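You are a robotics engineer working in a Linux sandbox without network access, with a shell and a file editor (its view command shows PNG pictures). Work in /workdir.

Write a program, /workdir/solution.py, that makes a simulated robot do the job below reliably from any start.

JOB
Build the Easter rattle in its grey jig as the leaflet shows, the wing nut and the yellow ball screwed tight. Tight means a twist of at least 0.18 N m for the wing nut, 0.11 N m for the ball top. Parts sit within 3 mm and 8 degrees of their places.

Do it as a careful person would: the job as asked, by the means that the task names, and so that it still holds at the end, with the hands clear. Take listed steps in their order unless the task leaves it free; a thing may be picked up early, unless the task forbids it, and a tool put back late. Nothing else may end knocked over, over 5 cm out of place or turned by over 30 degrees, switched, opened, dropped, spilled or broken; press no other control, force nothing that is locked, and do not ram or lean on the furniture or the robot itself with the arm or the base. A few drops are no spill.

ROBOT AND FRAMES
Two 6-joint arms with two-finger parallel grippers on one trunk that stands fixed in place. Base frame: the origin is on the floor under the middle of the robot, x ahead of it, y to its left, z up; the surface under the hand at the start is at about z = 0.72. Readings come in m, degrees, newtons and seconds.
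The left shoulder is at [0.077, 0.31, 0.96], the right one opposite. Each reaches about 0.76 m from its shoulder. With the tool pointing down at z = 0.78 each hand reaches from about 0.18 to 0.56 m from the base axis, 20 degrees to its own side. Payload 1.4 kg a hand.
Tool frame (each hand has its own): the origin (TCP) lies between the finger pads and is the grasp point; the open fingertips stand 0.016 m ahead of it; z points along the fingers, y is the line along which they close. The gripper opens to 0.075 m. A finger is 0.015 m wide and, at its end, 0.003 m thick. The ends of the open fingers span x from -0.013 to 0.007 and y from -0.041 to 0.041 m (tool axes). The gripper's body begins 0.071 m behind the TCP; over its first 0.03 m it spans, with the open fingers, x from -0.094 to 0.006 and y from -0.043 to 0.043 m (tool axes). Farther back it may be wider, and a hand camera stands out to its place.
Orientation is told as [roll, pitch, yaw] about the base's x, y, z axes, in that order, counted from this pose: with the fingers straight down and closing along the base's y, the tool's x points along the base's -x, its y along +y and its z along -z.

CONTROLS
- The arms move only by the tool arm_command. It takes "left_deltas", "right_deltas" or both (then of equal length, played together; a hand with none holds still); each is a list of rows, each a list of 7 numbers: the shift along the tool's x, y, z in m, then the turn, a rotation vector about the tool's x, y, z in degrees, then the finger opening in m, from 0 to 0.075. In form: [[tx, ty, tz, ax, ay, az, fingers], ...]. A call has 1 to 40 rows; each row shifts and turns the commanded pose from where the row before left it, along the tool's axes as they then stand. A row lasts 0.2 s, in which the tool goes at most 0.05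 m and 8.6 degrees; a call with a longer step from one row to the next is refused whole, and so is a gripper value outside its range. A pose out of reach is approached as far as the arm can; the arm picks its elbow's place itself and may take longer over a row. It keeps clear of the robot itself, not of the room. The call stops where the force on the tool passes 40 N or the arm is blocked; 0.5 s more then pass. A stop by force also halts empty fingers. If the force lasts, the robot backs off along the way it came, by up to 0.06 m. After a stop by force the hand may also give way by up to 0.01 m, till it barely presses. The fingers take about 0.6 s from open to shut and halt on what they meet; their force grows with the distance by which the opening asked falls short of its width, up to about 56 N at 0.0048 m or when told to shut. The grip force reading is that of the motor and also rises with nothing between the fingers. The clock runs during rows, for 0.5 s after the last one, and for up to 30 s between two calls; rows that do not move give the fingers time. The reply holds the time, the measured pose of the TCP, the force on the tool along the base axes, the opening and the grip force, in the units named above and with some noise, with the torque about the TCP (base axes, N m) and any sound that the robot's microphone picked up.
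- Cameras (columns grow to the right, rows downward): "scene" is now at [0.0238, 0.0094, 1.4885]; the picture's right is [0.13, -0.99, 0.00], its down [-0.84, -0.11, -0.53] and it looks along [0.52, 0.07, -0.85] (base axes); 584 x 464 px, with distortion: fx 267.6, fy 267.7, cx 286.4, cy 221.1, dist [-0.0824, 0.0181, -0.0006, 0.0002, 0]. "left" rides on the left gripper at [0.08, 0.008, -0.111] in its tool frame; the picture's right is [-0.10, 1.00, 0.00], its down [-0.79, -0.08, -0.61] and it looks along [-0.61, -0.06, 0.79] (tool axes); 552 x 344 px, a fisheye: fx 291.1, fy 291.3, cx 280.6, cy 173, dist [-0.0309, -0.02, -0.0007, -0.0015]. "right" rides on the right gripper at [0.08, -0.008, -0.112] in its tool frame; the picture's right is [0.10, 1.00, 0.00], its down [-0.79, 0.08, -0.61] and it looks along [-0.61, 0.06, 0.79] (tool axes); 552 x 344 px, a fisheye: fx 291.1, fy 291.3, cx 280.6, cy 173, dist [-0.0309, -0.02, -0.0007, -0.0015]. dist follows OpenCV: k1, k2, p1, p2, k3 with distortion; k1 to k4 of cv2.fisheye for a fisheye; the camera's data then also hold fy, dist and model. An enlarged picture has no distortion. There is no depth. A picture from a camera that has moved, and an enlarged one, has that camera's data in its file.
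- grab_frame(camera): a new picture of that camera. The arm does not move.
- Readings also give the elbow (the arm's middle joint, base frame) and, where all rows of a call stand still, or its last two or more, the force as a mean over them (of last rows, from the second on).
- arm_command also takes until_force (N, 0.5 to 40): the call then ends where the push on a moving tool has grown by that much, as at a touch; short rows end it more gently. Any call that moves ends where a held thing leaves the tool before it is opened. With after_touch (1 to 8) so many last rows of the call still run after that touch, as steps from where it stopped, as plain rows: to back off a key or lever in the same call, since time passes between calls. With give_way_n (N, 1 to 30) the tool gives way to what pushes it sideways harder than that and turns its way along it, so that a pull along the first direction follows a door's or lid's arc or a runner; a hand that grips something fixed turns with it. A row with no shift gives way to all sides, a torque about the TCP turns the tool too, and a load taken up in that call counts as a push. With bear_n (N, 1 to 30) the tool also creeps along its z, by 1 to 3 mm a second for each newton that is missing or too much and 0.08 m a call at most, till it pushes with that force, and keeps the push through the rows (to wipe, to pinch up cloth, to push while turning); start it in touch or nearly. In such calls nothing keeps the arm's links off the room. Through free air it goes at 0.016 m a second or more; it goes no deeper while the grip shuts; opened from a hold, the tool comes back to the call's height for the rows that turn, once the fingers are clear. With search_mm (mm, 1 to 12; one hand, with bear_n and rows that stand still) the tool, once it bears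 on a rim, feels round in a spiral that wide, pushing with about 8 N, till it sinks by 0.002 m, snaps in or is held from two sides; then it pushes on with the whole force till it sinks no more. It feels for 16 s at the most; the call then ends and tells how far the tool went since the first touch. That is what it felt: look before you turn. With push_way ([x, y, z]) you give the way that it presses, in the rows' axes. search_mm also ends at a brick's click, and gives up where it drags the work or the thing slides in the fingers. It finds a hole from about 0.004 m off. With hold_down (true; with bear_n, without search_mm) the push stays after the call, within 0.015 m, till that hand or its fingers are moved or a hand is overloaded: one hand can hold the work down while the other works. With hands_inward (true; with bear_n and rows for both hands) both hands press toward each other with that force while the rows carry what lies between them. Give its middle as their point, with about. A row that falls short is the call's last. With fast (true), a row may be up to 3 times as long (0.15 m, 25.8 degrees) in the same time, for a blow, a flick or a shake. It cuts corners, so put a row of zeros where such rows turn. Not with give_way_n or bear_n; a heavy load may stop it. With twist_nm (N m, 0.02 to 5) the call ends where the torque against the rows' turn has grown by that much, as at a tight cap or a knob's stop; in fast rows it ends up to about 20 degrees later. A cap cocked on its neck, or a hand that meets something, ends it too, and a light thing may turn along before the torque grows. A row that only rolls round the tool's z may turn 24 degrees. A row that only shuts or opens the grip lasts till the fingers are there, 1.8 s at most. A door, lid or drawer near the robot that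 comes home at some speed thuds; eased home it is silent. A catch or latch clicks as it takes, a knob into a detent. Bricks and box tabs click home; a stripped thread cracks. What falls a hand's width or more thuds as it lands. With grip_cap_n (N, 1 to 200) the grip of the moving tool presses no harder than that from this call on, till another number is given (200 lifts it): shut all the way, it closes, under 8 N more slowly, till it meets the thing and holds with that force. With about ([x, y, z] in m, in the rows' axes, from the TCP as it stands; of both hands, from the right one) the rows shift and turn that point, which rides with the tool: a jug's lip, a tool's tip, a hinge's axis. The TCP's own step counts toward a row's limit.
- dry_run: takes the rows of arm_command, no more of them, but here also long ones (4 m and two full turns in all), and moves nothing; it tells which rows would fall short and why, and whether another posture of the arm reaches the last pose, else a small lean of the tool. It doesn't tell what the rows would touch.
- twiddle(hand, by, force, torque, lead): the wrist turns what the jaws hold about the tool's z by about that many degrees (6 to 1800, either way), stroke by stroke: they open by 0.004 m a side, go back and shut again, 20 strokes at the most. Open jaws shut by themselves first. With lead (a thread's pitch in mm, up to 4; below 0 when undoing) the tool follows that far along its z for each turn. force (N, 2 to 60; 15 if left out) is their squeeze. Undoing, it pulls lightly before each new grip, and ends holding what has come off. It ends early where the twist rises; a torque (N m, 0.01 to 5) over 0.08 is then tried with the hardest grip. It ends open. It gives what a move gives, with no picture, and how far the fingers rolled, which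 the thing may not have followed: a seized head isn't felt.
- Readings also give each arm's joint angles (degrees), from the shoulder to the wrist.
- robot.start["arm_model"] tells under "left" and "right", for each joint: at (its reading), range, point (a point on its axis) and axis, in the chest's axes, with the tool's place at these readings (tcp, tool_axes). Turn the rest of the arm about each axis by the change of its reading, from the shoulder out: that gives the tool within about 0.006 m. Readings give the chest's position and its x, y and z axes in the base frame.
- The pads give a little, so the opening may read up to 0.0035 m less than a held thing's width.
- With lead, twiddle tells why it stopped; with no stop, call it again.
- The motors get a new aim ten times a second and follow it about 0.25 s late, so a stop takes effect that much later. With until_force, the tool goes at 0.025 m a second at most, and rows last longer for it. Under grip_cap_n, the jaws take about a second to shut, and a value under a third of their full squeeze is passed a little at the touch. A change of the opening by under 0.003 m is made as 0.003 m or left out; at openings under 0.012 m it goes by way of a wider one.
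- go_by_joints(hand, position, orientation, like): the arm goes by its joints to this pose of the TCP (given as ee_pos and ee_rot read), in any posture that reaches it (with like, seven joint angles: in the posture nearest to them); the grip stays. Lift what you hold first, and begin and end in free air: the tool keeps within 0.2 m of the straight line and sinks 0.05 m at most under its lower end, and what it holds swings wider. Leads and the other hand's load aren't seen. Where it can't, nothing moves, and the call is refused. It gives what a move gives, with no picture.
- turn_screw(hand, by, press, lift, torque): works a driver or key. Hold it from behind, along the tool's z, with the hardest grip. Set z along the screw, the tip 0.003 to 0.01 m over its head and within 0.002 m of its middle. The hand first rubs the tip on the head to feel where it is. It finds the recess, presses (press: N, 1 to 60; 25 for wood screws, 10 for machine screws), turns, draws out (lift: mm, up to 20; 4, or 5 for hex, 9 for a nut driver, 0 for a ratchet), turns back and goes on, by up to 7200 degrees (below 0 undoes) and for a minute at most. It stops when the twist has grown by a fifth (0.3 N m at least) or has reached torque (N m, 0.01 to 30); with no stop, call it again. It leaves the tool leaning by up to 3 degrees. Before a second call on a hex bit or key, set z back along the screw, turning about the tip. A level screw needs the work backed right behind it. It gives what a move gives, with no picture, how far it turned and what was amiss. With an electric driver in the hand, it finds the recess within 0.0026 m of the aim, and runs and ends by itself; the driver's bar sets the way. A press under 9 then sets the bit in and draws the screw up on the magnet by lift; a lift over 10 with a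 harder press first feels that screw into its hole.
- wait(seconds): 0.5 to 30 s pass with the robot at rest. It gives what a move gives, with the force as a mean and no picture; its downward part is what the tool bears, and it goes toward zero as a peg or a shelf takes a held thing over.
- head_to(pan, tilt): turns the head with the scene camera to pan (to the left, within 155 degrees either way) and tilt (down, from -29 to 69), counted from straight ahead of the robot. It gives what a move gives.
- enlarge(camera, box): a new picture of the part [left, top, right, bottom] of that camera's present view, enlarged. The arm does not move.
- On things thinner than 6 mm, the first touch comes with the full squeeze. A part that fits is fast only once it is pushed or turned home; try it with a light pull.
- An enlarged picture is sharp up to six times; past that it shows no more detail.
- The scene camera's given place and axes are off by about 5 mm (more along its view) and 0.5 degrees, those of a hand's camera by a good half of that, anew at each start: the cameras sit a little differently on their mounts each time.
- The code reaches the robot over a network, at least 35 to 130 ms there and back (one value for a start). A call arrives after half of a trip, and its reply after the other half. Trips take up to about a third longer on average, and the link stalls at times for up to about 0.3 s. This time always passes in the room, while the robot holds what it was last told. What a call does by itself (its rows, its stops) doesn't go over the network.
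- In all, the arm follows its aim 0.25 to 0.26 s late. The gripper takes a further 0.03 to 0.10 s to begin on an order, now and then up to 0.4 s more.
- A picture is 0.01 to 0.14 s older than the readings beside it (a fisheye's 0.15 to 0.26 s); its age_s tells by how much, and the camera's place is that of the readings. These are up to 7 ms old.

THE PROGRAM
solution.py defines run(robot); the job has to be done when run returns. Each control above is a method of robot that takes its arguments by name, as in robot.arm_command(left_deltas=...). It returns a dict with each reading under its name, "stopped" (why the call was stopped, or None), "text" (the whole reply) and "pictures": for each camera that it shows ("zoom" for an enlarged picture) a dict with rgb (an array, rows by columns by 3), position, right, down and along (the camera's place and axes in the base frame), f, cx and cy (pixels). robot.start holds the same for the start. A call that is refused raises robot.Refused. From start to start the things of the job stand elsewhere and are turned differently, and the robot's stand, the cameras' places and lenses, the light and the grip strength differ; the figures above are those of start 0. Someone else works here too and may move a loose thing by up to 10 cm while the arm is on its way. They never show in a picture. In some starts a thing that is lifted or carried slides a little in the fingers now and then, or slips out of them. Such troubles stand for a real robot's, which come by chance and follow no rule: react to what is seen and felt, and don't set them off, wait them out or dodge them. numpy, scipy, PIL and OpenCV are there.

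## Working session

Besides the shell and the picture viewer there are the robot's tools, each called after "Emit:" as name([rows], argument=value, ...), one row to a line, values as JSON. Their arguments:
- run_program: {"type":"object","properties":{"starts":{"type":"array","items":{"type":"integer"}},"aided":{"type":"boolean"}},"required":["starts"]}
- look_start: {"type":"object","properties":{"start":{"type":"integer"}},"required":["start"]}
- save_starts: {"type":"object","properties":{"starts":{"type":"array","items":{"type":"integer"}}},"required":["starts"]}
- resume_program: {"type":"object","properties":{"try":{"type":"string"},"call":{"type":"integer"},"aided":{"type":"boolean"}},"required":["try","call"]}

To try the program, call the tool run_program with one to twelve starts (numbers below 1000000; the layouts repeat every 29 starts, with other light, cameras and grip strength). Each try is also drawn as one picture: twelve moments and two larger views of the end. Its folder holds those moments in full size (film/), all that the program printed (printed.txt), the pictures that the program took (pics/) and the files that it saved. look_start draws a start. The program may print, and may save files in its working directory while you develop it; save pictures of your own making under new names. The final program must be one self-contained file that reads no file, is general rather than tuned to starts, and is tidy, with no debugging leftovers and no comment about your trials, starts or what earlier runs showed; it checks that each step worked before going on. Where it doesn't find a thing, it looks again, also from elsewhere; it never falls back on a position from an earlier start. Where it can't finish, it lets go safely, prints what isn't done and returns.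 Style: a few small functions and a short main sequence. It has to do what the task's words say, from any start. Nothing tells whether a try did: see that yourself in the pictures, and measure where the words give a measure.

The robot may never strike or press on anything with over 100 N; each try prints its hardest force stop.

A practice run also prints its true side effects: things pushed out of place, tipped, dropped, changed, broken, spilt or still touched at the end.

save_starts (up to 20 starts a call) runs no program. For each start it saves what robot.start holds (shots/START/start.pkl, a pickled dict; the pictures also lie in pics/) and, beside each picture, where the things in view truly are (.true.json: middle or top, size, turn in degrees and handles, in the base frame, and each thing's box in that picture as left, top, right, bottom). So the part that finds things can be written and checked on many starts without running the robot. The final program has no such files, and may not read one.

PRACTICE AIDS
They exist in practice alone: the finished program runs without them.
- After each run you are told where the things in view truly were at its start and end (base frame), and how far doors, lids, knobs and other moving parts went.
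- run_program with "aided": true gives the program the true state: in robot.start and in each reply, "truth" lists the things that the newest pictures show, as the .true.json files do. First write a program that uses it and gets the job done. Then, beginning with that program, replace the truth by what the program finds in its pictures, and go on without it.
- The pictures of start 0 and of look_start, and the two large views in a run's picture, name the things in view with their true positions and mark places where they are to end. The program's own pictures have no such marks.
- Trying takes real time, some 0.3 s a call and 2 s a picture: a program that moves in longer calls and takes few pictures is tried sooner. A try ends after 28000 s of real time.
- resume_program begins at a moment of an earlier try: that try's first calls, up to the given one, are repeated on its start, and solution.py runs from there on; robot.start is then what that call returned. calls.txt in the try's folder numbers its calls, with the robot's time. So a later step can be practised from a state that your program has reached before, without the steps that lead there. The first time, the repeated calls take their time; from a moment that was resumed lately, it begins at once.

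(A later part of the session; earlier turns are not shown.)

```bash
cd /workdir; cat src/e_task.py
```

```text
# ---------------------------------------------------------------- the table

ORDER = ('handle', 'plain', 'cog', 'block', 'reed', 'painted', 'nut', 'ball')
SEATS = dict(  # what a part sits on, where (mm), from how high it is threaded on (mm), and its step of symmetry
    handle=('jig', (0, 0, 8.3), 38, 90), plain=('handle', (0, 0, 72), 54, 360), cog=('handle', (0, 0, 80.4), 45, 90),
    block=('plain', (0, 0, 8), 47, 360), reed=('block', (80.1, 0, 0), 26, 180), painted=('block', (0, 0, 25.5), 21, 360),
    nut=('plain', (164, 0, 41.5), 13, 15), ball=('handle', (0, 0, 114.4), 12, 15))
BESIDE = dict(handle=['jig'], plain=['jig', 'handle'], cog=['plain', 'handle'], block=['plain'], reed=['plain', 'block', 'cog'],
              painted=['plain', 'block', 'cog', 'handle'], nut=['block', 'painted', 'plain'], ball=['cog', 'painted', 'handle'])
PEEK = dict(painted=0.055)  # from so far aside the hand's camera sees the jig past the part
ON_REST = dict(painted=0.014, plain=0.007)  # about how high the cheeks lie at first
UNEVEN = dict(plain=(3, 2), painted=(0.7, 0.2), nut=(0.5, 6))  # how far a part may be from lying flat: mm, degrees
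IN_RACK = dict(handle=pose([-0.06, 0.02, 0.006]), reed=pose([0.035, 0.03, 0.021]))
DETOUR = dict(handle=12, reed=9, nut=4)  # the cost from which on a part goes by way of the table; else 6
HANDOVER = 7  # the cost of passing a part from hand to hand
TIGHT = dict(nut=0.25, ball=0.19)  # N m: well over the 0.18 and 0.11 that count as tight
SNUG = 0.07  # N m: from here on a part is turned in small steps
THREAD = dict(nut=0.006, ball=0.004)  # how far above its seat a part meets its thread
PITCH = 0.001
LOOK_ALIKE = dict(cog=45, painted=180)  # turned by so many degrees, a part looks the same but for its holes
MOST_STEPS, MOST_MISHAPS = 60, 8
MOST_LEAD = np.array([0.004, 0.004, 0, 0.025, 0.025, 0.025])  # of the aim over a part's place, in m and radians


def around(points, margin):
    """The corners of boxes round points."""
    return (np.reshape(points, (-1, 1, 3)) + margin * np.array(list(itertools.product((-1, 1), repeat=3)))).reshape(-1, 3)


def helix(radius, height):
    """Points that circle down from a height and end in the middle."""
    share = np.linspace(1, 0, 30)[:, None]
    return np.c_[np.tile(circle(radius, n=10), (3, 1)) * np.minimum(4 * share, 1), height * share]


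def is_flat(part):
    """Whether a part lies so flat that the fingertips have to touch what it lies on."""
    return part.name in ('nut', 'reed') and abs(part.T[2, 2]) < 0.9


def drifts(body, handled):
    """How far a body moves between two looks as a rule; and, for the part being handled, by a slip or a push."""
    if body.name in ('jig', 'fingers'):
        return [0]
    roll = doubt(0, (0, 0, 14 * (body.name == 'nut')))
    if body.arm:
        pivot = adjoint(inv(body.local @ body.middle) @ pose(PAD))
        return [doubt(0.05, 0.2), pivot @ doubt((4, 0.5, 4), (2, 7, 2)) @ pivot.T + roll][:1 + handled]
    tilt = 0.2 * (body.name in ('handle', *TIGHT))
    return [level_doubt(body.T, (0.3, 0.3, 0), (tilt, tilt, 0.03 / body.shape.length)),
            level_doubt(body.T, (6, 6, 2), (2, 2, 6)) + roll][:1 + handled]


class Workshop:
    """The robot with what it knows of the table."""

    def __init__(self, robot):
        self.robot, self.belief = robot, Belief()
        self.arms = {side: Arm(robot, name, self.belief) for name, side in SIDES.items()}
        self.head = Body(None, camera_pose(robot.start['pictures']['scene']))
        self.head.lens = robot.start['pictures']['scene']
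        self.belief.enrol(self.head, doubt((5, 5, 8), 0.5))
        self.pan = robot.start['head pan, tilt'][0]
        self.things, self.done, self.tried = {}, [], {name: [] for name in ORDER}

    def put(self, name, T, mm, degrees, arm=None, like=None):
        """Believe a thing to be at T, give or take so much along and about the room's axes."""
        body = self.things.setdefault(name, Body(SHAPES[name], T, name=name))
        self.belief.place(body, T, level_doubt(T, mm, degrees), arm, self.things.get(like))
        return body

    def ground(self, *without, fitted=()):
        """The table without some things, and with the parts that are going to be fitted."""
        frame = self.things['jig'].T if 'jig' in self.things else pose([0.6, 0, TABLE], rz(self.pan - 90))
        bodies = [b for b in self.things.values() if b.name not in without and not b.arm]
        return Ground(frame, bodies + [Body(SHAPES[n], self.place_of(n)) for n in fitted])

    def park(self):
        for arm in self.arms.values():
            arm.park(self.pan, self.ground())

    def head_view(self, area, columns, rows):
        """The head camera's view of a rectangle on the table, from several enlarged pictures."""
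        steps = np.array([(area[3] - area[2]) / columns, (area[1] - area[2]) / rows])
        tiles = [area[2] + (oblong(0, 1, 0, 1) + at) @ steps for at in np.ndindex(columns, rows)]
        return View([enlarged(self.robot, 'scene', self.head, around(tile, 0.015)) for tile in tiles], self.head)

    def guesses(self, view, name, area):
        """The poses that a thing's colour suggests: (likelihood, pose, what it lies on, mask of its colour)."""
        shape, ground, long = SHAPES[name], self.ground(), SHAPES[name].size > 0.1
        for k, attitude in enumerate(ATTITUDES.get(name, [UPRIGHT])):
            if k < 2:
                mask = coloured(view, 'plain' if name == 'painted' and k else name, area, self.things.values())
            turns = rz(np.arange(0, 360, 6 if long else 15)) @ attitude
            for T in candidates(view, name, turns, TABLE + ON_REST.get(name, 0), mask)[:4 if k else 6]:
                if not self.tried.get(name):
                    yield 0.65 if k else 1, T, 'table', mask
                    continue
                beds = [ground.bed(view, shape, T, lift, tip * long) for lift, tip in ((0, 0), (0, 0.2), (0.04, 0.2), (0.12, 0))]
                for T in {tuple(T[2].round(3)): T for T in beds}.values():
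                    flat = abs(T[2] - resting(shape, attitude, np.zeros(2))[2]).max() < 0.001
                    yield 0.85 if k else 1, T, 'table' if flat else 'things', mask
        if name in IN_RACK and 'rack' in self.things:
            for R in rz([0, 180]):
                yield 1 if self.tried[name] else 3, self.things['rack'].T @ pose(R=R) @ IN_RACK[name], 'rack', mask

    def search(self, view, name, area):
        """Look for a thing all over an area. Tells whether it was found; the more attempts at it, the surer it must be."""
        shape, fits = SHAPES[name], [(0,)]
        for likelihood, T, bed, mask in self.guesses(view, name, area):
            aside, height, tilt = dict(table=(3, *UNEVEN.get(name, (0, 0))), things=(3, 3, 3), rack=(0.8, 0.3, 1.2))[bed]
            S = level_doubt(T, (aside, aside, height), (tilt, tilt, 1 + 0.3 / shape.size))
            S += doubt((10, 1, 1), (12, 4, 1)) if name == 'plain' else doubt(0.5, 0.1)
            edges, d, _ = locate(view, Body(shape, T), S, self.things.values())
            body = Body(shape, T).moved(d)
            score = likelihood * max(coverage(view, body, mask), 0) ** 0.5 * max(edges, 0) ** 2
            fits.append((score, [body.T], (2 * aside, 2 * aside, height), (tilt, tilt, 2), bed))
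        score, *best = max(fits, key=lambda fit: fit[0])
        trace('search', name, score / 10, best[0][0][2, :3] if score else '')
        return score > min(0.12 + 0.02 * len(self.tried.get(name, ())), 0.24) and self.try_poses(view, name, *best)

    def try_poses(self, view, name, poses, mm, degrees, like=None):
        """Look for a thing near some poses. Tells whether it was found."""
        known = [body for body in self.things.values() if body.name != name]
        match = lambda T: locate(view, Body(SHAPES[name], T), level_doubt(T, mm, degrees) + doubt(0.3, 0.3), known)[0]
        body = self.put(name, max(poses, key=match) if len(poses) > 1 else poses[0], mm, degrees, like=like)
        return self.belief.measure(view, body, known) or not self.things.pop(name)

    def search_rest(self, view):
        """The painted cheek lies on one half of the rest, and the cheeks hide most of it."""
        cheek = self.things['painted'].centre
        ways = [resting(SHAPES['rest'], rz(yaw(cheek)), apply(cheek, [0, y, 0])) for y in (-0.045, 0.045)]
        self.try_poses(view, 'rest', ways, (2, 2, 0), (0, 0, 1), 'painted')

    def survey(self):
        """Find the jig and everything that lies loose, with the arms out of the way."""
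        self.park()
        if 'jig' not in self.things:
            area = apply(pose([0.55, 0, TABLE], rz(self.pan - 90)), np.c_[oblong(-0.35, 0.35, -0.2, 0.2), np.zeros(4)])
            if not self.search(self.head_view(area, 2, 1), 'jig', area):
                raise Trouble('the jig was not found')
        area = apply(self.things['jig'].T, WORK_AREA)
        view = self.head_view(area, 4, 2)
        self.check_jig(view)
        self.check_table(view)
        tossed = 'plain' not in self.things and not self.tried['plain']
        for name in ('painted', 'block', 'ball', 'rack', 'plain', 'rest', 'cog', 'handle', 'reed', 'nut'):
            if name not in self.things:
                self.search(view, name, area)
            if name == 'plain' and 'painted' in self.things and 'rest' not in self.things:
                self.search_rest(view)
        if tossed and 'plain' in self.things:
            T = self.ground('plain').bed(view, SHAPES['plain'], self.things['plain'].T, 0, 0)
            self.try_poses(view, 'plain', [T], (6, 6, 3), 2)
        return view

    def viewpoint(self, patches, weights):
        """Choose (arm, tool pose, which patches show) for a hand camera to see most of the table's weighted patches."""
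        count, ground, options = 3000, self.ground(), []
        targets = patches[RANDOM.choice(len(patches), count, p=weights / weights.sum())]
        R = rz(RANDOM.uniform(0, 360, count)) @ rx(RANDOM.uniform(130, 180, count)) @ rz(RANDOM.uniform(0, 360, count))
        cameras = pose(targets + R @ [0, 0.06, -0.29], R)
        for side, arm in self.arms.items():
            tools = cameras @ inv(arm.camera.local)
            for k in np.flatnonzero((strain(side, tools) < 5) & (ground.room(tools, arm.riders(), 2) > 0.03))[:100]:
                x, y, z = apply(inv(cameras[k]), patches).T
                shows = (abs(x) < 0.55 * z) & (y > -0.55 * z) & (y < 0.05 * z) & (z < 0.42)
                shows[shows] = ~hidden(cameras[k, :3, 3], patches[shows], self.things.values())
                options.append((weights @ shows, arm, tools[k], shows))
        return max(options, key=lambda option: option[0])[1:] if options else None

    def scout(self, name, near=None):
        """Look for a part with the hands' cameras: near a place, or else first where the head does not see."""
        jig = self.things['jig'].T
        patches = apply(jig, np.mgrid[-0.4:0.5:0.02, -0.22:0.16:0.02, :1].reshape(3, -1).T)
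        patches = patches[~hidden(jig[:3, 3] + [0, 0, 10], patches, self.things.values())]
        if near is None:
            weights = 1 + 20. * hidden(self.head.T[:3, 3], patches, self.things.values())
        else:
            weights = np.exp(-norm(patches - near, axis=1) / 0.03)
        for _ in range(8 if near is None else 1):
            choice = name not in self.things and self.viewpoint(patches, weights)
            if not choice:
                break
            arm, tool, shows = choice
            self.arms[-arm.side].park(self.pan, self.ground())
            arm.opening = 0.075
            arm.travel(tool, self.ground())
            view = self.look_round(arm)
            if shows.any():
                self.search(view, name, around(patches[shows], 0.015))
            weights[shows] *= 0.01

    def check_jig(self, view):
        """See how far the rattle is built, and whether the part in work sits on it."""
        self.belief.measure(view, self.things['jig'], self.things.values())
        seen = [self.belief.measure(view, self.on_seat(name), self.things.values()) for name in self.done]
        while seen and seen.pop() is False:
            del self.things[self.done.pop()]
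        for name in filter(self.tried.get, ORDER[len(self.done):][:1]):
            if name not in self.things or self.offset(name)[1] < 0.02:
                rise = THREAD.get(name, 0) / 2
                self.try_poses(view, name, up(rise) @ self.seats(name)[:12], (1, 1, 700 * rise), (0, 0, 3), 'jig')

    def check_table(self, view):
        """Forget the loose things that do not show where they should."""
        for name, body in list(self.things.items()):
            others = [b for b in self.things.values() if b is not body]
            if name not in ('jig', *self.done) and len(outline(view, body, others)[0]) > 0.5 * len(outline(view, body, [])[0]):
                if not self.belief.measure(view, body, others, [level_doubt(body.T, (2, 2, 0), (0, 0, 1))]):
                    trace('lost', name)
                    del self.things[name]

    def measure(self, view, names, bodies, handled):
        """Measure things in a picture. Tells for each whether it shows; None if it is hidden."""
        named = {body.name: body for body in bodies}
        return {n: self.belief.measure(view, named[n], bodies, drifts(named[n], n == handled)) for n in dict.fromkeys(names)}

    def check_holes(self, view, part, bodies):
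        """Believe a part to be turned to its look-alike, if a near view fits that better."""
        twin, others = part.moved(np.radians([0] * 5 + [LOOK_ALIKE[part.name]])), [b for b in bodies if b is not part]
        now, turned = (locate(view, body, doubt(0.3, 0.3), others)[0] for body in (part, twin))
        if turned > now + 0.025 and not part.arm:
            self.put(part.name, twin.T, 0.5, 0.5, like=part.name)

    def look(self, arm, name, beside=(), with_head=False):
        """Measure a part and things beside it with the hand's camera, and with the head's too if asked.

        Tells whether the part may be where it is believed to be.
        """
        part, bodies = self.things[name], [*self.things.values(), arm.jaws]
        view, edge_on = arm.view(around(apply(part.T, part.shape.corners), 0.015)), part.arm and name == 'reed'
        seen = [self.measure(view, [name, *beside] if part.arm else [*beside, name], bodies, None if edge_on else name)[name]]
        if name in LOOK_ALIKE and 'fingers' in beside:
            self.check_holes(view, part, bodies)
        if with_head or edge_on:
            view = View([enlarged(self.robot, 'scene', self.head, around(part.centre[:3, 3], 0.09))], self.head)
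            handled = name if edge_on or not seen[0] else None
            seen.append(self.measure(view, ['jig', *beside, name], bodies + arm.blinds, handled)[name])
        return any(seen) or False not in seen

    def look_round(self, arm, handled=None):
        """A wide look, to learn the arm's errors from what shows best."""
< truncated lines 246-341 >
...self.hand_over, spot=spot, k=second)))
        return cheapest(ways)[1:]

    def opening(self, name, tool, width):
        """How wide the jaws can open round a part of that width (mm)."""
        extra = 12 if self.ground(name).admits(tool[None], np.array([width]), 12)[0] else 7
        return min(width + extra, 75) / 1000

    def pick(self, arm, name, k):
        """Take a part by a grasp. Tells whether it did; it does not where a near look speaks against the grasp."""
        part, grasp, width = self.things[name], grasps(name)[0][k], grasps(name)[1][k]
        self.tried[name].append(k)
        self.arms[-arm.side].park(self.pan, self.ground())
        arm.opening = min(width / 1000 + 0.024, 0.075)
        arm.travel(arm.above(up(0.04) @ part.T @ grasp, np.array([[0, 0, -0.08]])), self.ground())
        self.look_round(arm, name)
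        for height in (0.035, 0.015, 0.001):
            tool, leeway = part.T @ grasp, up(0.005 if is_flat(part) else 0.002)
            room = self.ground(name).room(leeway @ tool, *hand_points(width + 6))
            if room < 0 or slack(arm.side, tool) < 0 or norm(tool - arm.tool) > 0.7:
                return False
            arm.opening = self.opening(name, leeway @ tool, width)
            arm.go(up(height) @ tool, max(height / 2, 0.005))
            if height > 0.01 and not self.look(arm, name, ['fingers']):
                return self.seek(name)
        arm.settle(tool)
        if is_flat(part):
            arm.send([up(lowest(part.T, part.shape) - lowest(arm.tool, fingers(width)) - 0.002) @ arm.aim])
        opening, makeshift = arm.opening, grasps(name)[2][k] >= MAKESHIFT
        arm.set_jaws(0)
        if arm.width < 0.001 or abs(arm.width * 1000 - width) > 5 and not makeshift:
            arm.relax()
            arm.set_jaws(opening)
            return self.seek(name)
        arm.source, arm.grasp, arm.held = part.T, k, self.put(name, part.T, 1.2, 1.5, arm, name)
        arm.go(up(0.035) @ arm.tool, 0.006)
        if not makeshift:
            self.watch(arm)
        SAVE(self, 'picked')
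        return True

    def seek(self, name):
        """Look for a part that is not where it was."""
        self.scout(name, self.things.pop(name).centre[:3, 3])

    def watch(self, arm, beside=()):
        if arm.width < 0.001 or not self.look(arm, arm.held.name, beside, bool(beside)):
            raise Trouble(f'the {arm.held.name} does not show in the hand')

    def balance(self, arm):
        """Press the reed on the table and grip it anew, till nothing pushes it sideways and it stands on its edge."""
        arm.follow([up(-0.004) @ arm.tool])
        for opening in (0.007, 0, 0.007, 0):
            arm.set_jaws(opening)

    def release(self, arm):
        part, arm.held = arm.held, None
        self.put(part.name, part.T, 1.2, 1.5, like=part.name)
        arm.set_jaws(self.opening(part.name, up(0.002) @ arm.tool, round(arm.width * 1000) + 1))
        arm.go(up(0.03) @ arm.tool, 0.008)

    def set_down(self, arm, spot):
        """Set the held part down on the table."""
        part = arm.held
        goal = lambda height: up(height) @ spot @ inv(part.local)
        if slack(arm.side, goal(0)) < -4.5:
            raise Trouble(f'there is no spot within reach for the {part.name}')
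        arm.travel(goal(0.025), self.ground())
        self.look_round(arm)
        arm.go(goal(0.01))
        seen = self.look(arm, part.name, with_head=True)
        arm.go(goal(0.001), 0.004)
        arm.settle(goal(0), 0.002)
        if norm((goal(0) - arm.tool)[:3, 3]) > 0.035:
            raise Trouble(f'the {part.name} has not come down on its spot')
        if part.name == 'reed':
            self.balance(arm)
        else:
            arm.relax()
        self.release(arm)
        R, tilt = (rz(yaw(part.T)), 0) if spot[2, 2] > 0.5 else (spot[:3, :3], 3)
        if spot is not arm.source:
            self.put(part.name, resting(part.shape, R, part.centre[:3, 3]), (2.5, 2.5, 0), (tilt, tilt, 3), like='jig')
        if not seen:
            self.seek(part.name)

    def thread_on(self, arm, seat):
        """Lower the held part to its seat, looking and correcting on the way; where it catches, wiggle it."""
        part, name = arm.held, arm.held.name
        entry, floor = SEATS[name][2] / 1000, THREAD.get(name, 0)
        seat = seat @ grasps(name)[0][arm.grasp] @ part.local
        goal = lambda height: up(height) @ self.nearest_seat(name, seat) @ inv(part.local)
        peek = pose(-PEEK.get(name, 0) * self.things['jig'].T[:3, 1])
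        arm.travel(arm.above(peek @ goal(entry), arm.riders()), self.ground())
        self.look_round(arm)
        arm.go(goal(entry + 0.012))
        self.watch(arm, BESIDE[name])
        height, lead, waited = entry + 0.006, np.zeros(6), 0
        arm.go(goal(height), 0.005)
        for _ in range(60):
            self.watch(arm, BESIDE[name])
            _, aside, error = self.offset(name)
            above, path = -error[2], np.zeros((1, 3))
            caught = above > height + 0.0055
            trace('thread', name, above, aside, height, waited, -error, lead, TRUTH(name))
            if self.in_place(name) and (caught or above < floor + 0.001):
                return
            if aside > 0.025 or slack(arm.side, goal(height)) < -5:
                break
            error[3:] -= error[3:].clip(-0.001 / part.shape.size, 0.001 / part.shape.size)
            lead[:2] *= 0.7 if height < entry else 1
            lead = (lead + 0.6 * error).clip(-MOST_LEAD, MOST_LEAD)
            if caught and waited >= 5:
                height, lead, waited = min(above + 0.008, entry + 0.006), 0 * lead, 0
            elif caught:
                height, waited = max(height - 0.001, above - 0.01), waited + 1
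                path = helix(0.002 + 0.0007 * waited, above - height + 0.001)
            elif aside < 0.001 or waited >= 3 or height < entry:
                height, waited = min(height - 0.002, above - 0.004), 0
            else:
                waited += 1
            middle = pose(part.centre[:3, 3])
            arm.follow(pose(path) @ middle @ untwist(lead) @ inv(middle) @ goal(height))
        raise Trouble(f'the {name} does not go into its place')

    def hand_over(self, giver, spot, k):
        """Hold a part out for the other hand, which takes it by a grasp."""
        part, taker = giver.held, self.arms[-giver.side]
        grasp, width, _ = (column[k] for column in grasps(part.name))
        giver.travel(spot @ inv(part.local), self.ground())
        taker.opening = min(width / 1000 + 0.024, 0.075)
        taker.travel(part.T @ grasp @ up(-STAND_OFF), self.ground())
        self.look_round(taker)
        for back in (0.04, 0.025):
            taker.go(part.T @ grasp @ up(-back), 0.01)
            self.look(taker, part.name, ['fingers'])
        taker.go(part.T @ grasp, 0.005)
        taker.settle(part.T @ grasp)
        taker.set_jaws(0)
        if abs(taker.width * 1000 - width) < min(4, width - 1):
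            self.put(part.name, part.T, 2, 2.5, taker, part.name)
            taker.held, taker.grasp, taker.source, giver.held = part, k, giver.source, None
        free = taker if giver.held else giver
        free.set_jaws(free.width + 0.02)
        free.go(free.tool @ up(-STAND_OFF), 0.01)
        free.park(self.pan, self.ground())
        if giver.held:
            raise Trouble(f'the {part.name} was not handed over')
        self.unload(taker, True)

    def fit(self, arm, seat):
        name = arm.held.name
        self.thread_on(arm, seat)
        arm.relax()
        self.release(arm)
        self.inspect(arm, name)

    def unload(self, arm, due):
        """Put what an arm holds in its place, on a free spot, or else back where it was."""
        finish = self.plan(arm.held.name, due)[2] or functools.partial(self.set_down, spot=arm.source)
        finish(arm)

    # ------------------------------------------------------------ screwing

    def plan_strokes(self, name):
        """Choose (arm, grasp, the part's first and last yaw) for the strokes that screw a part on."""
        tools, widths, costs = grasps(name)
        among = (widths > 20) & (costs < 1) & (tools[:, 2, 2] < -0.5) & (tools[:, 2] @ np.r_[PAD, 1] < 0.0115)
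        ground, place, options = self.ground(name), self.seats(name)[0][:3, 3], []
        for side, first, span in itertools.product(self.arms, range(0, 360, 5), (120, 100)):
            poses = pose(place, rz(np.linspace(first, first - span, 5)))
            cost = grasp_costs(side, name, [poses[1], up(0.03) @ poses[1], *poses], ground, among)
            options.append((cost.min() - span / 3, self.arms[side], tools[cost.argmin()], first, first - span))
        cost, *best = cheapest(options)
        if not np.isfinite(cost):
            raise Trouble(f'no grasp turns the {name}')
        return best

    def inspect(self, arm, name):
        """Measure a part that is on the jig. Gives its height above its seat."""
        if not self.look(arm, name, BESIDE[name], True):
            raise Trouble(f'the {name} does not show in its place')
        trace('inspect', name, *self.offset(name), TRUTH(name))
        return -self.offset(name)[2][2]

    def on_stud(self, name, height, angle, degrees=8):
        T = pose(self.seats(name)[0][:3, 3] + [0, 0, np.clip(height, 0, THREAD[name] + 0.0005)], rz(angle))
        self.put(name, T, (0.5, 0.5, 0.6), (1, 1, degrees), like=SEATS[name][0])

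    def stroke(self, arm, name, turn, bit):
        """Turn the gripped part clockwise by so many degrees, bit by bit. Gives how far it went and the last twist felt.

        The stroke ends early where the part is tight, or where the nut's wing tips begin to slip off the pads.
        """
        axis, grip = pose(self.things[name].T[:3, 3]), arm.tool
        at = lambda angle: up(-0.0035) @ axis @ pose(R=rz(-angle)) @ inv(axis) @ grip
        angle, width, felt = 0, arm.width, SNUG * (bit < 10)
        while felt < TIGHT[name] and angle < turn:
            step = np.interp(felt, [0.05, SNUG, TIGHT[name]], [min(bit, turn - angle + 0.5), 2.5, 0.9])
            arm.follow([at(a) for a in np.linspace(angle, angle + step, int(step / 8) + 2)[1:]])
            if felt > 0.12 and width > 0.02 and arm.width < width - 0.001:
                break
            angle, felt = angle + step, arm.torque
            if felt > TIGHT[name] - 0.03:
                felt = arm.mean_torque()
            trace('  piece', round(angle), round(-yaw(arm.tool @ inv(grip))), felt / 10, TRUTH(name)) if felt > 0.06 else 0
        return -yaw(arm.tool @ inv(grip)), felt

    def screw(self, name):
        """Turn a part on its stud, stroke by stroke, until it is tight. The nut is gripped by its wing tips or its hub."""
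        part = self.things[name]
        arm, grasp, first, last = self.plan_strokes(name)
        tool = lambda angle: pose(part.T[:3, 3], rz(angle)) @ up(-0.0025) @ grasp
        self.arms[-arm.side].park(self.pan, self.ground())
        self.on_stud(name, -self.offset(name)[2][2], yaw(part.T))
        arm.opening, ready, left, felt = 0.05, first - 25, THREAD[name], 0
        arm.travel(arm.above(tool(ready), arm.riders()), self.ground())
        self.look_round(arm)
        arm.go(up(0.02) @ tool(ready))
        self.on_stud(name, self.inspect(arm, name), yaw(part.T))
        arm.go(tool(ready))
        for _ in range(60):
            height = self.inspect(arm, name)
            grips = yaw(part.T) + np.array([0, 188 - first + last])
            angle = first - min((first - grips) % 180) if name == 'nut' else ready
            SAVE(self, 'stroke', side=arm.side)
            arm.go(tool(angle))
            arm.settle(tool(angle), 0.002)
            arm.set_jaws(0)
            bit = 2 if felt > SNUG else 6 if min(left, height) < 0.002 else 30
            turned, felt = self.stroke(arm, name, angle - last, bit) if arm.width > 0.009 else (0, 0)
            left = min(left, height) - turned / 360 * PITCH
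            self.on_stud(name, height - turned / 360 * PITCH, yaw(part.T) - turned, 8 if turned else 40)
            arm.set_jaws(0.05)
            if felt >= TIGHT[name]:
                break
            arm.follow([tool(a) for a in np.linspace(angle - turned, ready, 13)])
        arm.go(up(0.03) @ arm.tool, 0.008)
        if felt < TIGHT[name] or height > 0.002:
            raise Trouble(f'the {name} does not get tight on its seat')
        print(f'The {name} is tight at {felt:.2f} N m.')

    # ------------------------------------------------------------ the job

    def step(self):
        """Do the next thing that brings the rattle on."""
        name = ORDER[len(self.done)]
        if name not in self.things:
            self.survey()
            for missing in ORDER:
                self.scout(missing)
        if name not in self.things:
            raise Trouble(f'the {name} was not found')
        if self.in_place(name):
            if name in TIGHT:
                self.screw(name)
            self.on_seat(name)
            return self.done.append(name)
        for part in itertools.chain(self.hemmed_in(), [name], self.in_the_way(name)):
            side, k, finish = self.plan(part, part == name)
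            if finish:
                return self.pick(self.arms[side], part, k) and finish(self.arms[side])
        del self.things[name]
        raise Trouble(f'no grasp reaches the {name}')

    def recover(self):
        """Empty the hands and look at the table anew."""
        for arm in self.arms.values():
            if arm.held and arm.width > 0.001:
                self.unload(arm, False)
            elif arm.held:
                del self.things[arm.held.name]
                arm.held = None
            elif arm.opening == 0:
                arm.set_jaws(arm.width + 0.012)
        self.survey()

    def let_go(self):
        """Open the hands and take them clear of the work."""
        for arm in self.arms.values():
            with contextlib.suppress(Trouble, self.robot.Refused):
                arm.set_jaws(max(arm.opening, arm.width + 0.012 * (arm.opening == 0)))
                arm.park(self.pan, self.ground())


def run(robot):
    shop, mishaps, troubled = Workshop(robot), 0, False
    for _ in range(MOST_STEPS):
        try:
            if troubled or len(shop.done) == len(ORDER):
                troubled = False
                shop.recover()
            if len(shop.done) == len(ORDER) or mishaps >= MOST_MISHAPS:
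                break
            shop.step()
            SAVE(shop, 'step')
        except (Trouble, robot.Refused) as trouble:
            print('Trouble:', trouble)
            trace('== TROUBLE', trouble)
            troubled, mishaps = True, mishaps + 1
    shop.let_go()
    print('Not done: ' + ', '.join(ORDER[len(shop.done):]) if len(shop.done) < len(ORDER) else 'The rattle is built.')


def SAVE(*a, **k):
    pass


def trace(*a):
    pass


def TRUTH(name):
    pass


def NOTE(*a):
    pass
```

```bash
cd /workdir; sed -n 244,343p src/e_task.py
```

```text
    def look_round(self, arm, handled=None):
        """A wide look, to learn the arm's errors from what shows best."""
        view = arm.view(apply(arm.camera.T, around([0, 0, 0.2], 0.08)))
        jig, built = self.things['jig'], [self.things[n] for n in self.done]
        bodies = [Body(PALM, arm.tool), *self.things.values(), arm.jaws]
        showing = {b: len(outline(view, b, [o for o in bodies if o is not b])[0]) for b in bodies[1:]}
        showing[jig] += sum(showing.pop(b) for b in built)
        for body in sorted(showing, key=lambda b: (not b.arm, -showing[b])):
            if body is jig and showing[jig] > 100 and not self.belief.measure(view, jig, bodies, fixed=built):
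                arm.distrust(20)
                self.belief.measure(view, jig, bodies, fixed=built)
            elif body is not jig and showing[body] > 40:
                self.belief.measure(view, body, bodies, drifts(body, body.name == handled))
        return view

    def place_of(self, name):
        """Where the jig or a part of the rattle is, or is going to be."""
        return self.things[name].T if name in ('jig', *self.done) else self.seats(name)[0]

    def seats(self, name):
        """All poses at which a part is in its place."""
        base, offset, _, step = SEATS[name]
        T = self.place_of(base) @ pose(np.array(offset) / 1000)
        if name in ('plain', 'painted'):
            T[:2, 3] = apply(self.place_of('handle'), [0, 0, 0.09])[:2]
        return pose(T[:3, 3], rz(yaw(self.things['jig'].T if name == 'plain' else T) + np.arange(0, 360, step)))

    def nearest_seat(self, name, T):
        return min(self.seats(name), key=lambda seat: norm(seat[:3, :3] - T[:3, :3]))

    def offset(self, name):
        """How far a part is above and beside its seat at worst, and the shift and turn that take it there."""
        T, corners = self.things[name].T, SHAPES[name].corners
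        seat = self.nearest_seat(name, T)
        if name in TIGHT:
            seat[:3, :3], corners = rz(yaw(T)), corners[corners[:, 2] < 0.001]
        off = apply(seat, corners) - apply(T, corners)
        return -off[:, 2].min(), norm(off[:, :2], axis=1).max(), np.r_[off.mean(0), rotvec(seat[:3, :3] @ T[:3, :3].T)]

    def in_place(self, name):
        above, aside, _ = self.offset(name)
        return above < THREAD.get(name, 0.001) + 0.0035 and aside < 0.0055

    def on_seat(self, name):
        """Believe a part to lie level at the height of its seat."""
        T, shape = self.things[name].T, SHAPES[name]
        seat = self.nearest_seat(name, T)
        if self.offset(name)[1] < 0.0035:
            seat = resting(shape, rz(yaw(T)), apply(T, shape.middle), seat[2, 3])
        return self.put(name, seat, (0.8, 0.8, 0.1), (0.1, 0.1, 0.07 / shape.length), like='jig')

    # ------------------------------------------------------------ moving parts

    def fetching(self, name, ground):
        """For each arm, the cost of each grasp for lifting a part from where it lies; those tried before cost more."""
        part, (tools, _, costs) = self.things[name], grasps(name)
        if part.arm:
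            return {part.arm.side: np.where(np.arange(len(costs)) == part.arm.grasp, 0, np.inf)}
        T = up(0.002 * is_flat(part)) @ part.T
        costs = costs + sum(np.exp(-4 * norm(tools - tools[k], axis=(1, 2)) ** 2) for k in self.tried[name][1:])
        return {side: costs + grasp_costs(side, name, [T, up(0.04) @ T], ground) for side in self.arms}

    def hemmed_in(self):
        """Later parts that the growing rattle would put out of reach."""
        for k, name in enumerate(ORDER):
            if k > len(self.done) and name in self.things:
                now, then = (np.concatenate(list(self.fetching(name, ground).values()))
                             for ground in (self.ground(name), self.ground(*ORDER[:k + 1], fitted=ORDER[:k])))
                if then.min() > MAKESHIFT and np.exp(-then).sum() < np.exp(-now).sum() / 2:
                    yield name

    def in_the_way(self, name):
        """Later parts without which there would be a way for a part."""
        for other in filter(self.things.get, ORDER[len(self.done) + 1:]):
            body = self.things.pop(other)
            finish, self.things[other] = self.plan(name, True)[2], body
            if finish:
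                yield other

    def plan(self, name, due):
        """Choose (side, grasp, what the arm does with the part): fit it if it is due, set it down or hand it over."""
        part, earlier, own, jig = self.things[name], ORDER[:ORDER.index(name)], grasps(name)[2], self.things['jig'].T
        fetch, seats, entry = self.fetching(name, self.ground(name)), self.seats(name), up(SEATS[name][2] / 1000 + 0.006)
        ground, sure = self.ground(name, *earlier, fitted=earlier), own < MAKESHIFT
        at_seat = {s: np.array([grasp_costs(s, name, [G, entry @ G], ground, sure) for G in seats]) for s in self.arms}
        deliver, ways = {s: own + at_seat[s].min(0) for s in self.arms}, [(np.inf, 0, 0, None)]
        for side in fetch if due else ():
            cost = fetch[side] + at_seat[side]
            n, k = np.unravel_index(cost.argmin(), cost.shape)
            ways.append((cost[n, k], side, k, functools.partial(self.fit, seat=seats[n])))
        ground = self.ground(name, fitted=earlier)
        if cheapest(ways)[0] > DETOUR.get(name, 6):
            *way, spot = best_stopover(part, jig, ground, fetch, deliver)
            ways.append((*way, functools.partial(self.set_down, spot=spot)))
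        if cheapest(ways)[0] > 2 * HANDOVER and due and not part.arm and part.shape.size > 0.1:
            onward = {s: np.minimum(deliver[s], laying(s, part, jig, ground) + HANDOVER) for s in deliver}
            *way, spot, second = best_handover(name, jig, fetch, onward)
            ways.append((*way, functools.partial(self.hand_over, spot=spot, k=second)))
        return cheapest(ways)[1:]
```

```bash
cd /workdir; cat src/d_arm.py
```

```text
# ---------------------------------------------------------------- the arms

WRIST_FRICTION = 0.06  # N m


def tool_reading(reply, name):
    return pose(reply[name + '_ee_pos'], Rotation.from_euler('xyz', reply[name + '_ee_rot'], True).as_matrix() @ DOWN)


def camera_pose(picture):
    return pose(picture['position'], rot(rotvec(np.c_[picture['right'], picture['down'], picture['along']])))


def enlarged(robot, name, camera, points):
    """An enlarged picture of the part of a camera's view that holds these points."""
    lens, P = camera.lens, apply(inv(camera.T), points)
    off_axis = np.arctan2(norm(P[:, :2], axis=1), P[:, 2])[:, None]
    r = off_axis if lens['model'] == 'fisheye' else np.tan(off_axis.clip(0, 1))
    uv = lens['f'] * unit(P[:, :2]) * r * (1 + lens['dist'][0] * r ** 2 + lens['dist'][1] * r ** 4) + (lens['cx'], lens['cy'])
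    size = np.array(lens['rgb'].shape[1::-1])
    lo = uv.min(0).clip(0, size - 60)
    hi = uv.max(0).clip(lo + 60, size)
    return robot.enlarge(camera=name, box=[int(v) for v in (*lo, *hi)])['pictures']['zoom']


def rows_along(aim, poses, opening, stride=0.04):
    """Rows, rounded as the robot rounds them, that lead from the aim through the poses; and the aim at their end."""
    rows = []
    for T in poses:
        d = twist(inv(aim) @ T)
        count = max(int(np.ceil(max(norm(d[:3]) / stride, np.degrees(norm(d[3:])) / 8.2))), 1)
        for left in range(count, 0, -1):
            d = twist(inv(aim) @ T) / left
            shift, turn = d[:3].round(4), np.degrees(d[3:]).round(2)
            rows.append([*shift.tolist(), *turn.tolist(), opening])
            aim = aim @ pose(shift, rot(np.radians(turn)))
    return rows, aim


class Arm:
    """An arm: `aim` is the commanded pose, `read` the reading, and `tool` the believed true pose.

    Its errors are six joint offsets, six joints' give under gravity, and a shift and turn of its base.
    """

    def __init__(self, robot, name, belief):
        self.robot, self.name, self.side, self.belief = robot, name, SIDES[name], belief
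        self.errors, self.opening = np.zeros(16), 0.075
        self.held = self.grasp = self.source = None
        self.reply = robot.start
        self.mount = inv(tool_reading(robot.start, name)) @ camera_pose(robot.start['pictures'][name])
        self.camera = Body(None, self.mount, self)
        self.camera.lens = robot.start['pictures'][name]
        belief.enrol(self.camera, doubt(3.5, 0.3))
        belief.enrol(self, self.first_doubt())
        self.aim = self.read = tool_reading(robot.start, name)
        self.correct(0)

    def first_doubt(self):
        """The joints may be off by degrees, yet over the table the fingertips are off by millimetres only."""
        information = np.diag(np.r_[np.radians([1, 1, 1.3, 2, 2, 2, 0.01, 0.2, 0.3, 0.8, 0.8, 0.8]), [0.003] * 3, 0.005] ** -2)
        for x, y in ((0.35, 0), (0.35, 0.4), (0.52, 0.2)):
            self.read = pose([x, y * self.side, 0.8], ry(-25) @ DOWN)
            self.correct(0)
            shift = (adjoint(pose(-self.read[:3, 3])) @ self.motion())[:3]
            information += shift.T @ shift / 0.01 ** 2
        return inv(information)

    @property
    def width(self):
        return self.reply[self.name + '_width']

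    @property
    def torque(self):
        """The torque against a clockwise turn about the vertical, beyond the joints' own friction."""
        return self.reply[self.name + '_wrist_torque'][2] - WRIST_FRICTION

    @property
    def jaws(self):
        return Body(fingers(round(self.width * 1000, 1)), np.eye(4), self, 'fingers')

    @property
    def blinds(self):
        """What of the arm may stand between a camera and the work."""
        ends = apply(self.base, self.points[2:4])
        along = unit(ends[1] - ends[0])
        forearm = pose(ends[0], np.c_[self.axes[3], np.cross(along, self.axes[3]), along])
        return [Body(HAND, self.tool), Body(FOREARM_SHAPE, forearm)]

    @property
    def base(self):
        return pose(self.errors[12:15], rot([0, 0, self.errors[15]]))

    def loads(self, q):
        """The torque of the arm's weight on each joint."""
        T, points, axes = chain(self.side, q)
        places = [points[1], points[1:3].mean(0), points[2:4].mean(0), points[3], points[5], apply(T, [-0.03, 0, -0.1])]
        weights = np.outer([0, 1.4, 1.0, 0.4, 0.4, 0.8], [0, 0, -9.81])
        return np.array([np.cross(places[j:] - points[j], weights[j:]).sum(0) @ axes[j] for j in range(6)])

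    def correct(self, d):
        self.errors = self.errors + d
        q = joints(self.side, self.read)
        self.load = self.loads(q)
        T, self.points, self.axes = chain(self.side, q + self.errors[:6] + self.errors[6:12] * self.load)
        self.tool = self.base @ T @ inv(chain(self.side, q)[0]) @ self.read

    def motion(self):
        turns = np.c_[np.cross(self.points, self.axes), self.axes].T
        return np.c_[turns, turns * self.load, np.eye(6)[:, [0, 1, 2, 5]]]

    def reading_at(self, T):
        """What the arm will read when its tool truly is at T, or as near to it as the joints go."""
        q = joints(self.side, inv(self.base) @ T)
        return chain(self.side, (q - self.errors[:6] - self.errors[6:12] * self.loads(q)).clip(*RANGE))[0]

    def distrust(self, amount):
        self.belief.loosen(self, amount * np.diag(np.r_[np.radians([0.1] * 3 + [0.2] * 3), np.zeros(10)] ** 2))

    def note(self, read):
        """Take a new reading; the farther the arm went, the less its errors are known."""
        d = twist(inv(self.read) @ read)
        self.distrust(min(norm(d[:3]) / 0.15 + norm(d[3:]), 1.5) + 0.03)
        self.read = read
        self.correct(0)

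    def send(self, aims, stride=0.04):
        """Lead the aim through poses. Where the robot stops or falls short, it aims at where it has got to."""
        rows, aim = rows_along(self.aim, aims, self.opening, stride)
        rows.append([0] * 6 + [self.opening])
        for k in range(0, len(rows), 40):
            self.reply = self.robot.arm_command(**{self.name + '_deltas': rows[k:k + 40]})
            self.note(tool_reading(self.reply, self.name))
            if self.reply['stopped'] or 'out of reach' in self.reply['text']:
                aim = self.read
                break
        self.aim = aim
        if self.reply['stopped']:
            raise Trouble(f"the {self.name} arm was stopped: {self.reply['stopped']}")

    def follow(self, poses, stride=0.04):
        self.send([self.reading_at(T) for T in poses], stride)

    def go(self, T, stride=0.02):
        """Go in a straight line."""
        d = twist(inv(self.tool) @ T)
        count = int(norm(d[:3]) / 0.02) + 1
        self.follow([self.tool @ untwist(d * k / count) for k in range(1, count + 1)], stride)

    def settle(self, T, within=0.001):
        """Work off what the joints' friction has left of the way to T, unless something bears the hand."""
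        lead = np.zeros(3)
        for _ in range(4):
            error = (T - self.tool)[:3, 3]
            if self.reply[self.name + '_ft_force'][2] > 4:
                error[2] = 0
            if norm(error) < within:
                break
            lead = (lead + 0.7 * error).clip(-0.007, 0.007)
            self.follow([pose(lead) @ T])

    def relax(self):
        """Stop pushing sideways."""
        self.follow([up(-0.001) @ self.tool])

    def mean_torque(self):
        readings = []
        for _ in range(4):
            self.send([])
            readings.append(self.torque)
        return np.mean(readings)

    def set_jaws(self, opening):
        self.opening = float(np.clip(opening, 0, 0.075))
        self.send([])

    def riders(self):
        """Points on the hand and on what it holds, in the tool's frame."""
        points = thin(hand_points(75)[0], 0.015)
        return np.r_[points, apply(self.held.local, thin(self.held.shape.cloud(0.002), 0.008))] if self.held else points

    def above(self, T, points):
        """T, raised toward the safe height as far as the arm reaches."""
        need = max(SAFE_HEIGHT - apply(T, points)[:, 2].min(), 0)
        raised = pose(np.outer(np.linspace(0, need, 12), [0, 0, 1])) @ T
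        return raised[max(np.cumprod(slack(self.side, raised) > -3).sum() - 1, 0)]

    def travel(self, T, ground):
        """Rise, swing over everything on the table, and come down to T."""
        points = self.riders()
        start, end = self.above(self.tool, points), self.above(T, points)
        a, b = joints(self.side, start), joints(self.side, end)
        share = np.linspace(0, 1, int(np.degrees(abs(b - a).max()) / 6) + 3)
        for tuck in np.radians([0, 15, 30, 45]):
            path = []
            for q in a + np.outer(share, b - a) + np.outer(np.sin(np.pi * share), [0, -0.6, 1, -0.4, 0, 0]) * tuck:
                while apply(chain(self.side, q)[0], points)[:, 2].min() < SAFE_HEIGHT - 0.001:
                    q[1] -= 0.02
                path.append(chain(self.side, q)[0])
            if ground.room(np.array(path), points, 2).min() > 0.01:
                break
        self.go(start)
        self.follow([*path[:1] * 2, *path, *path[-1:], end])
        lag = twist(inv(self.read) @ self.aim)
        if norm(lag[:3]) > 0.008 or norm(lag[3:]) > 0.03:
            self.aim = self.read
        self.go(T)

    def park(self, pan, ground):
        """Leave the work area and the head camera's view."""
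        R = rz(55 * self.side + pan / 2)
        T = pose([0.06, 0.3 * self.side, 0.97] + 0.25 * R[:, 0], R @ DOWN)
        if norm((self.tool - T)[:3, 3]) > 0.04:
            self.travel(T, ground)

    def view(self, points):
        """The hand camera's view of some points. A high force reading tells that a joint may still be sliding."""
        if norm(self.reply[self.name + '_ft_force']) > 5:
            self.send([])
        picture = enlarged(self.robot, self.name, self.camera, points)
        self.note(camera_pose(picture) @ inv(self.mount))
        return View([picture], self.camera)
```

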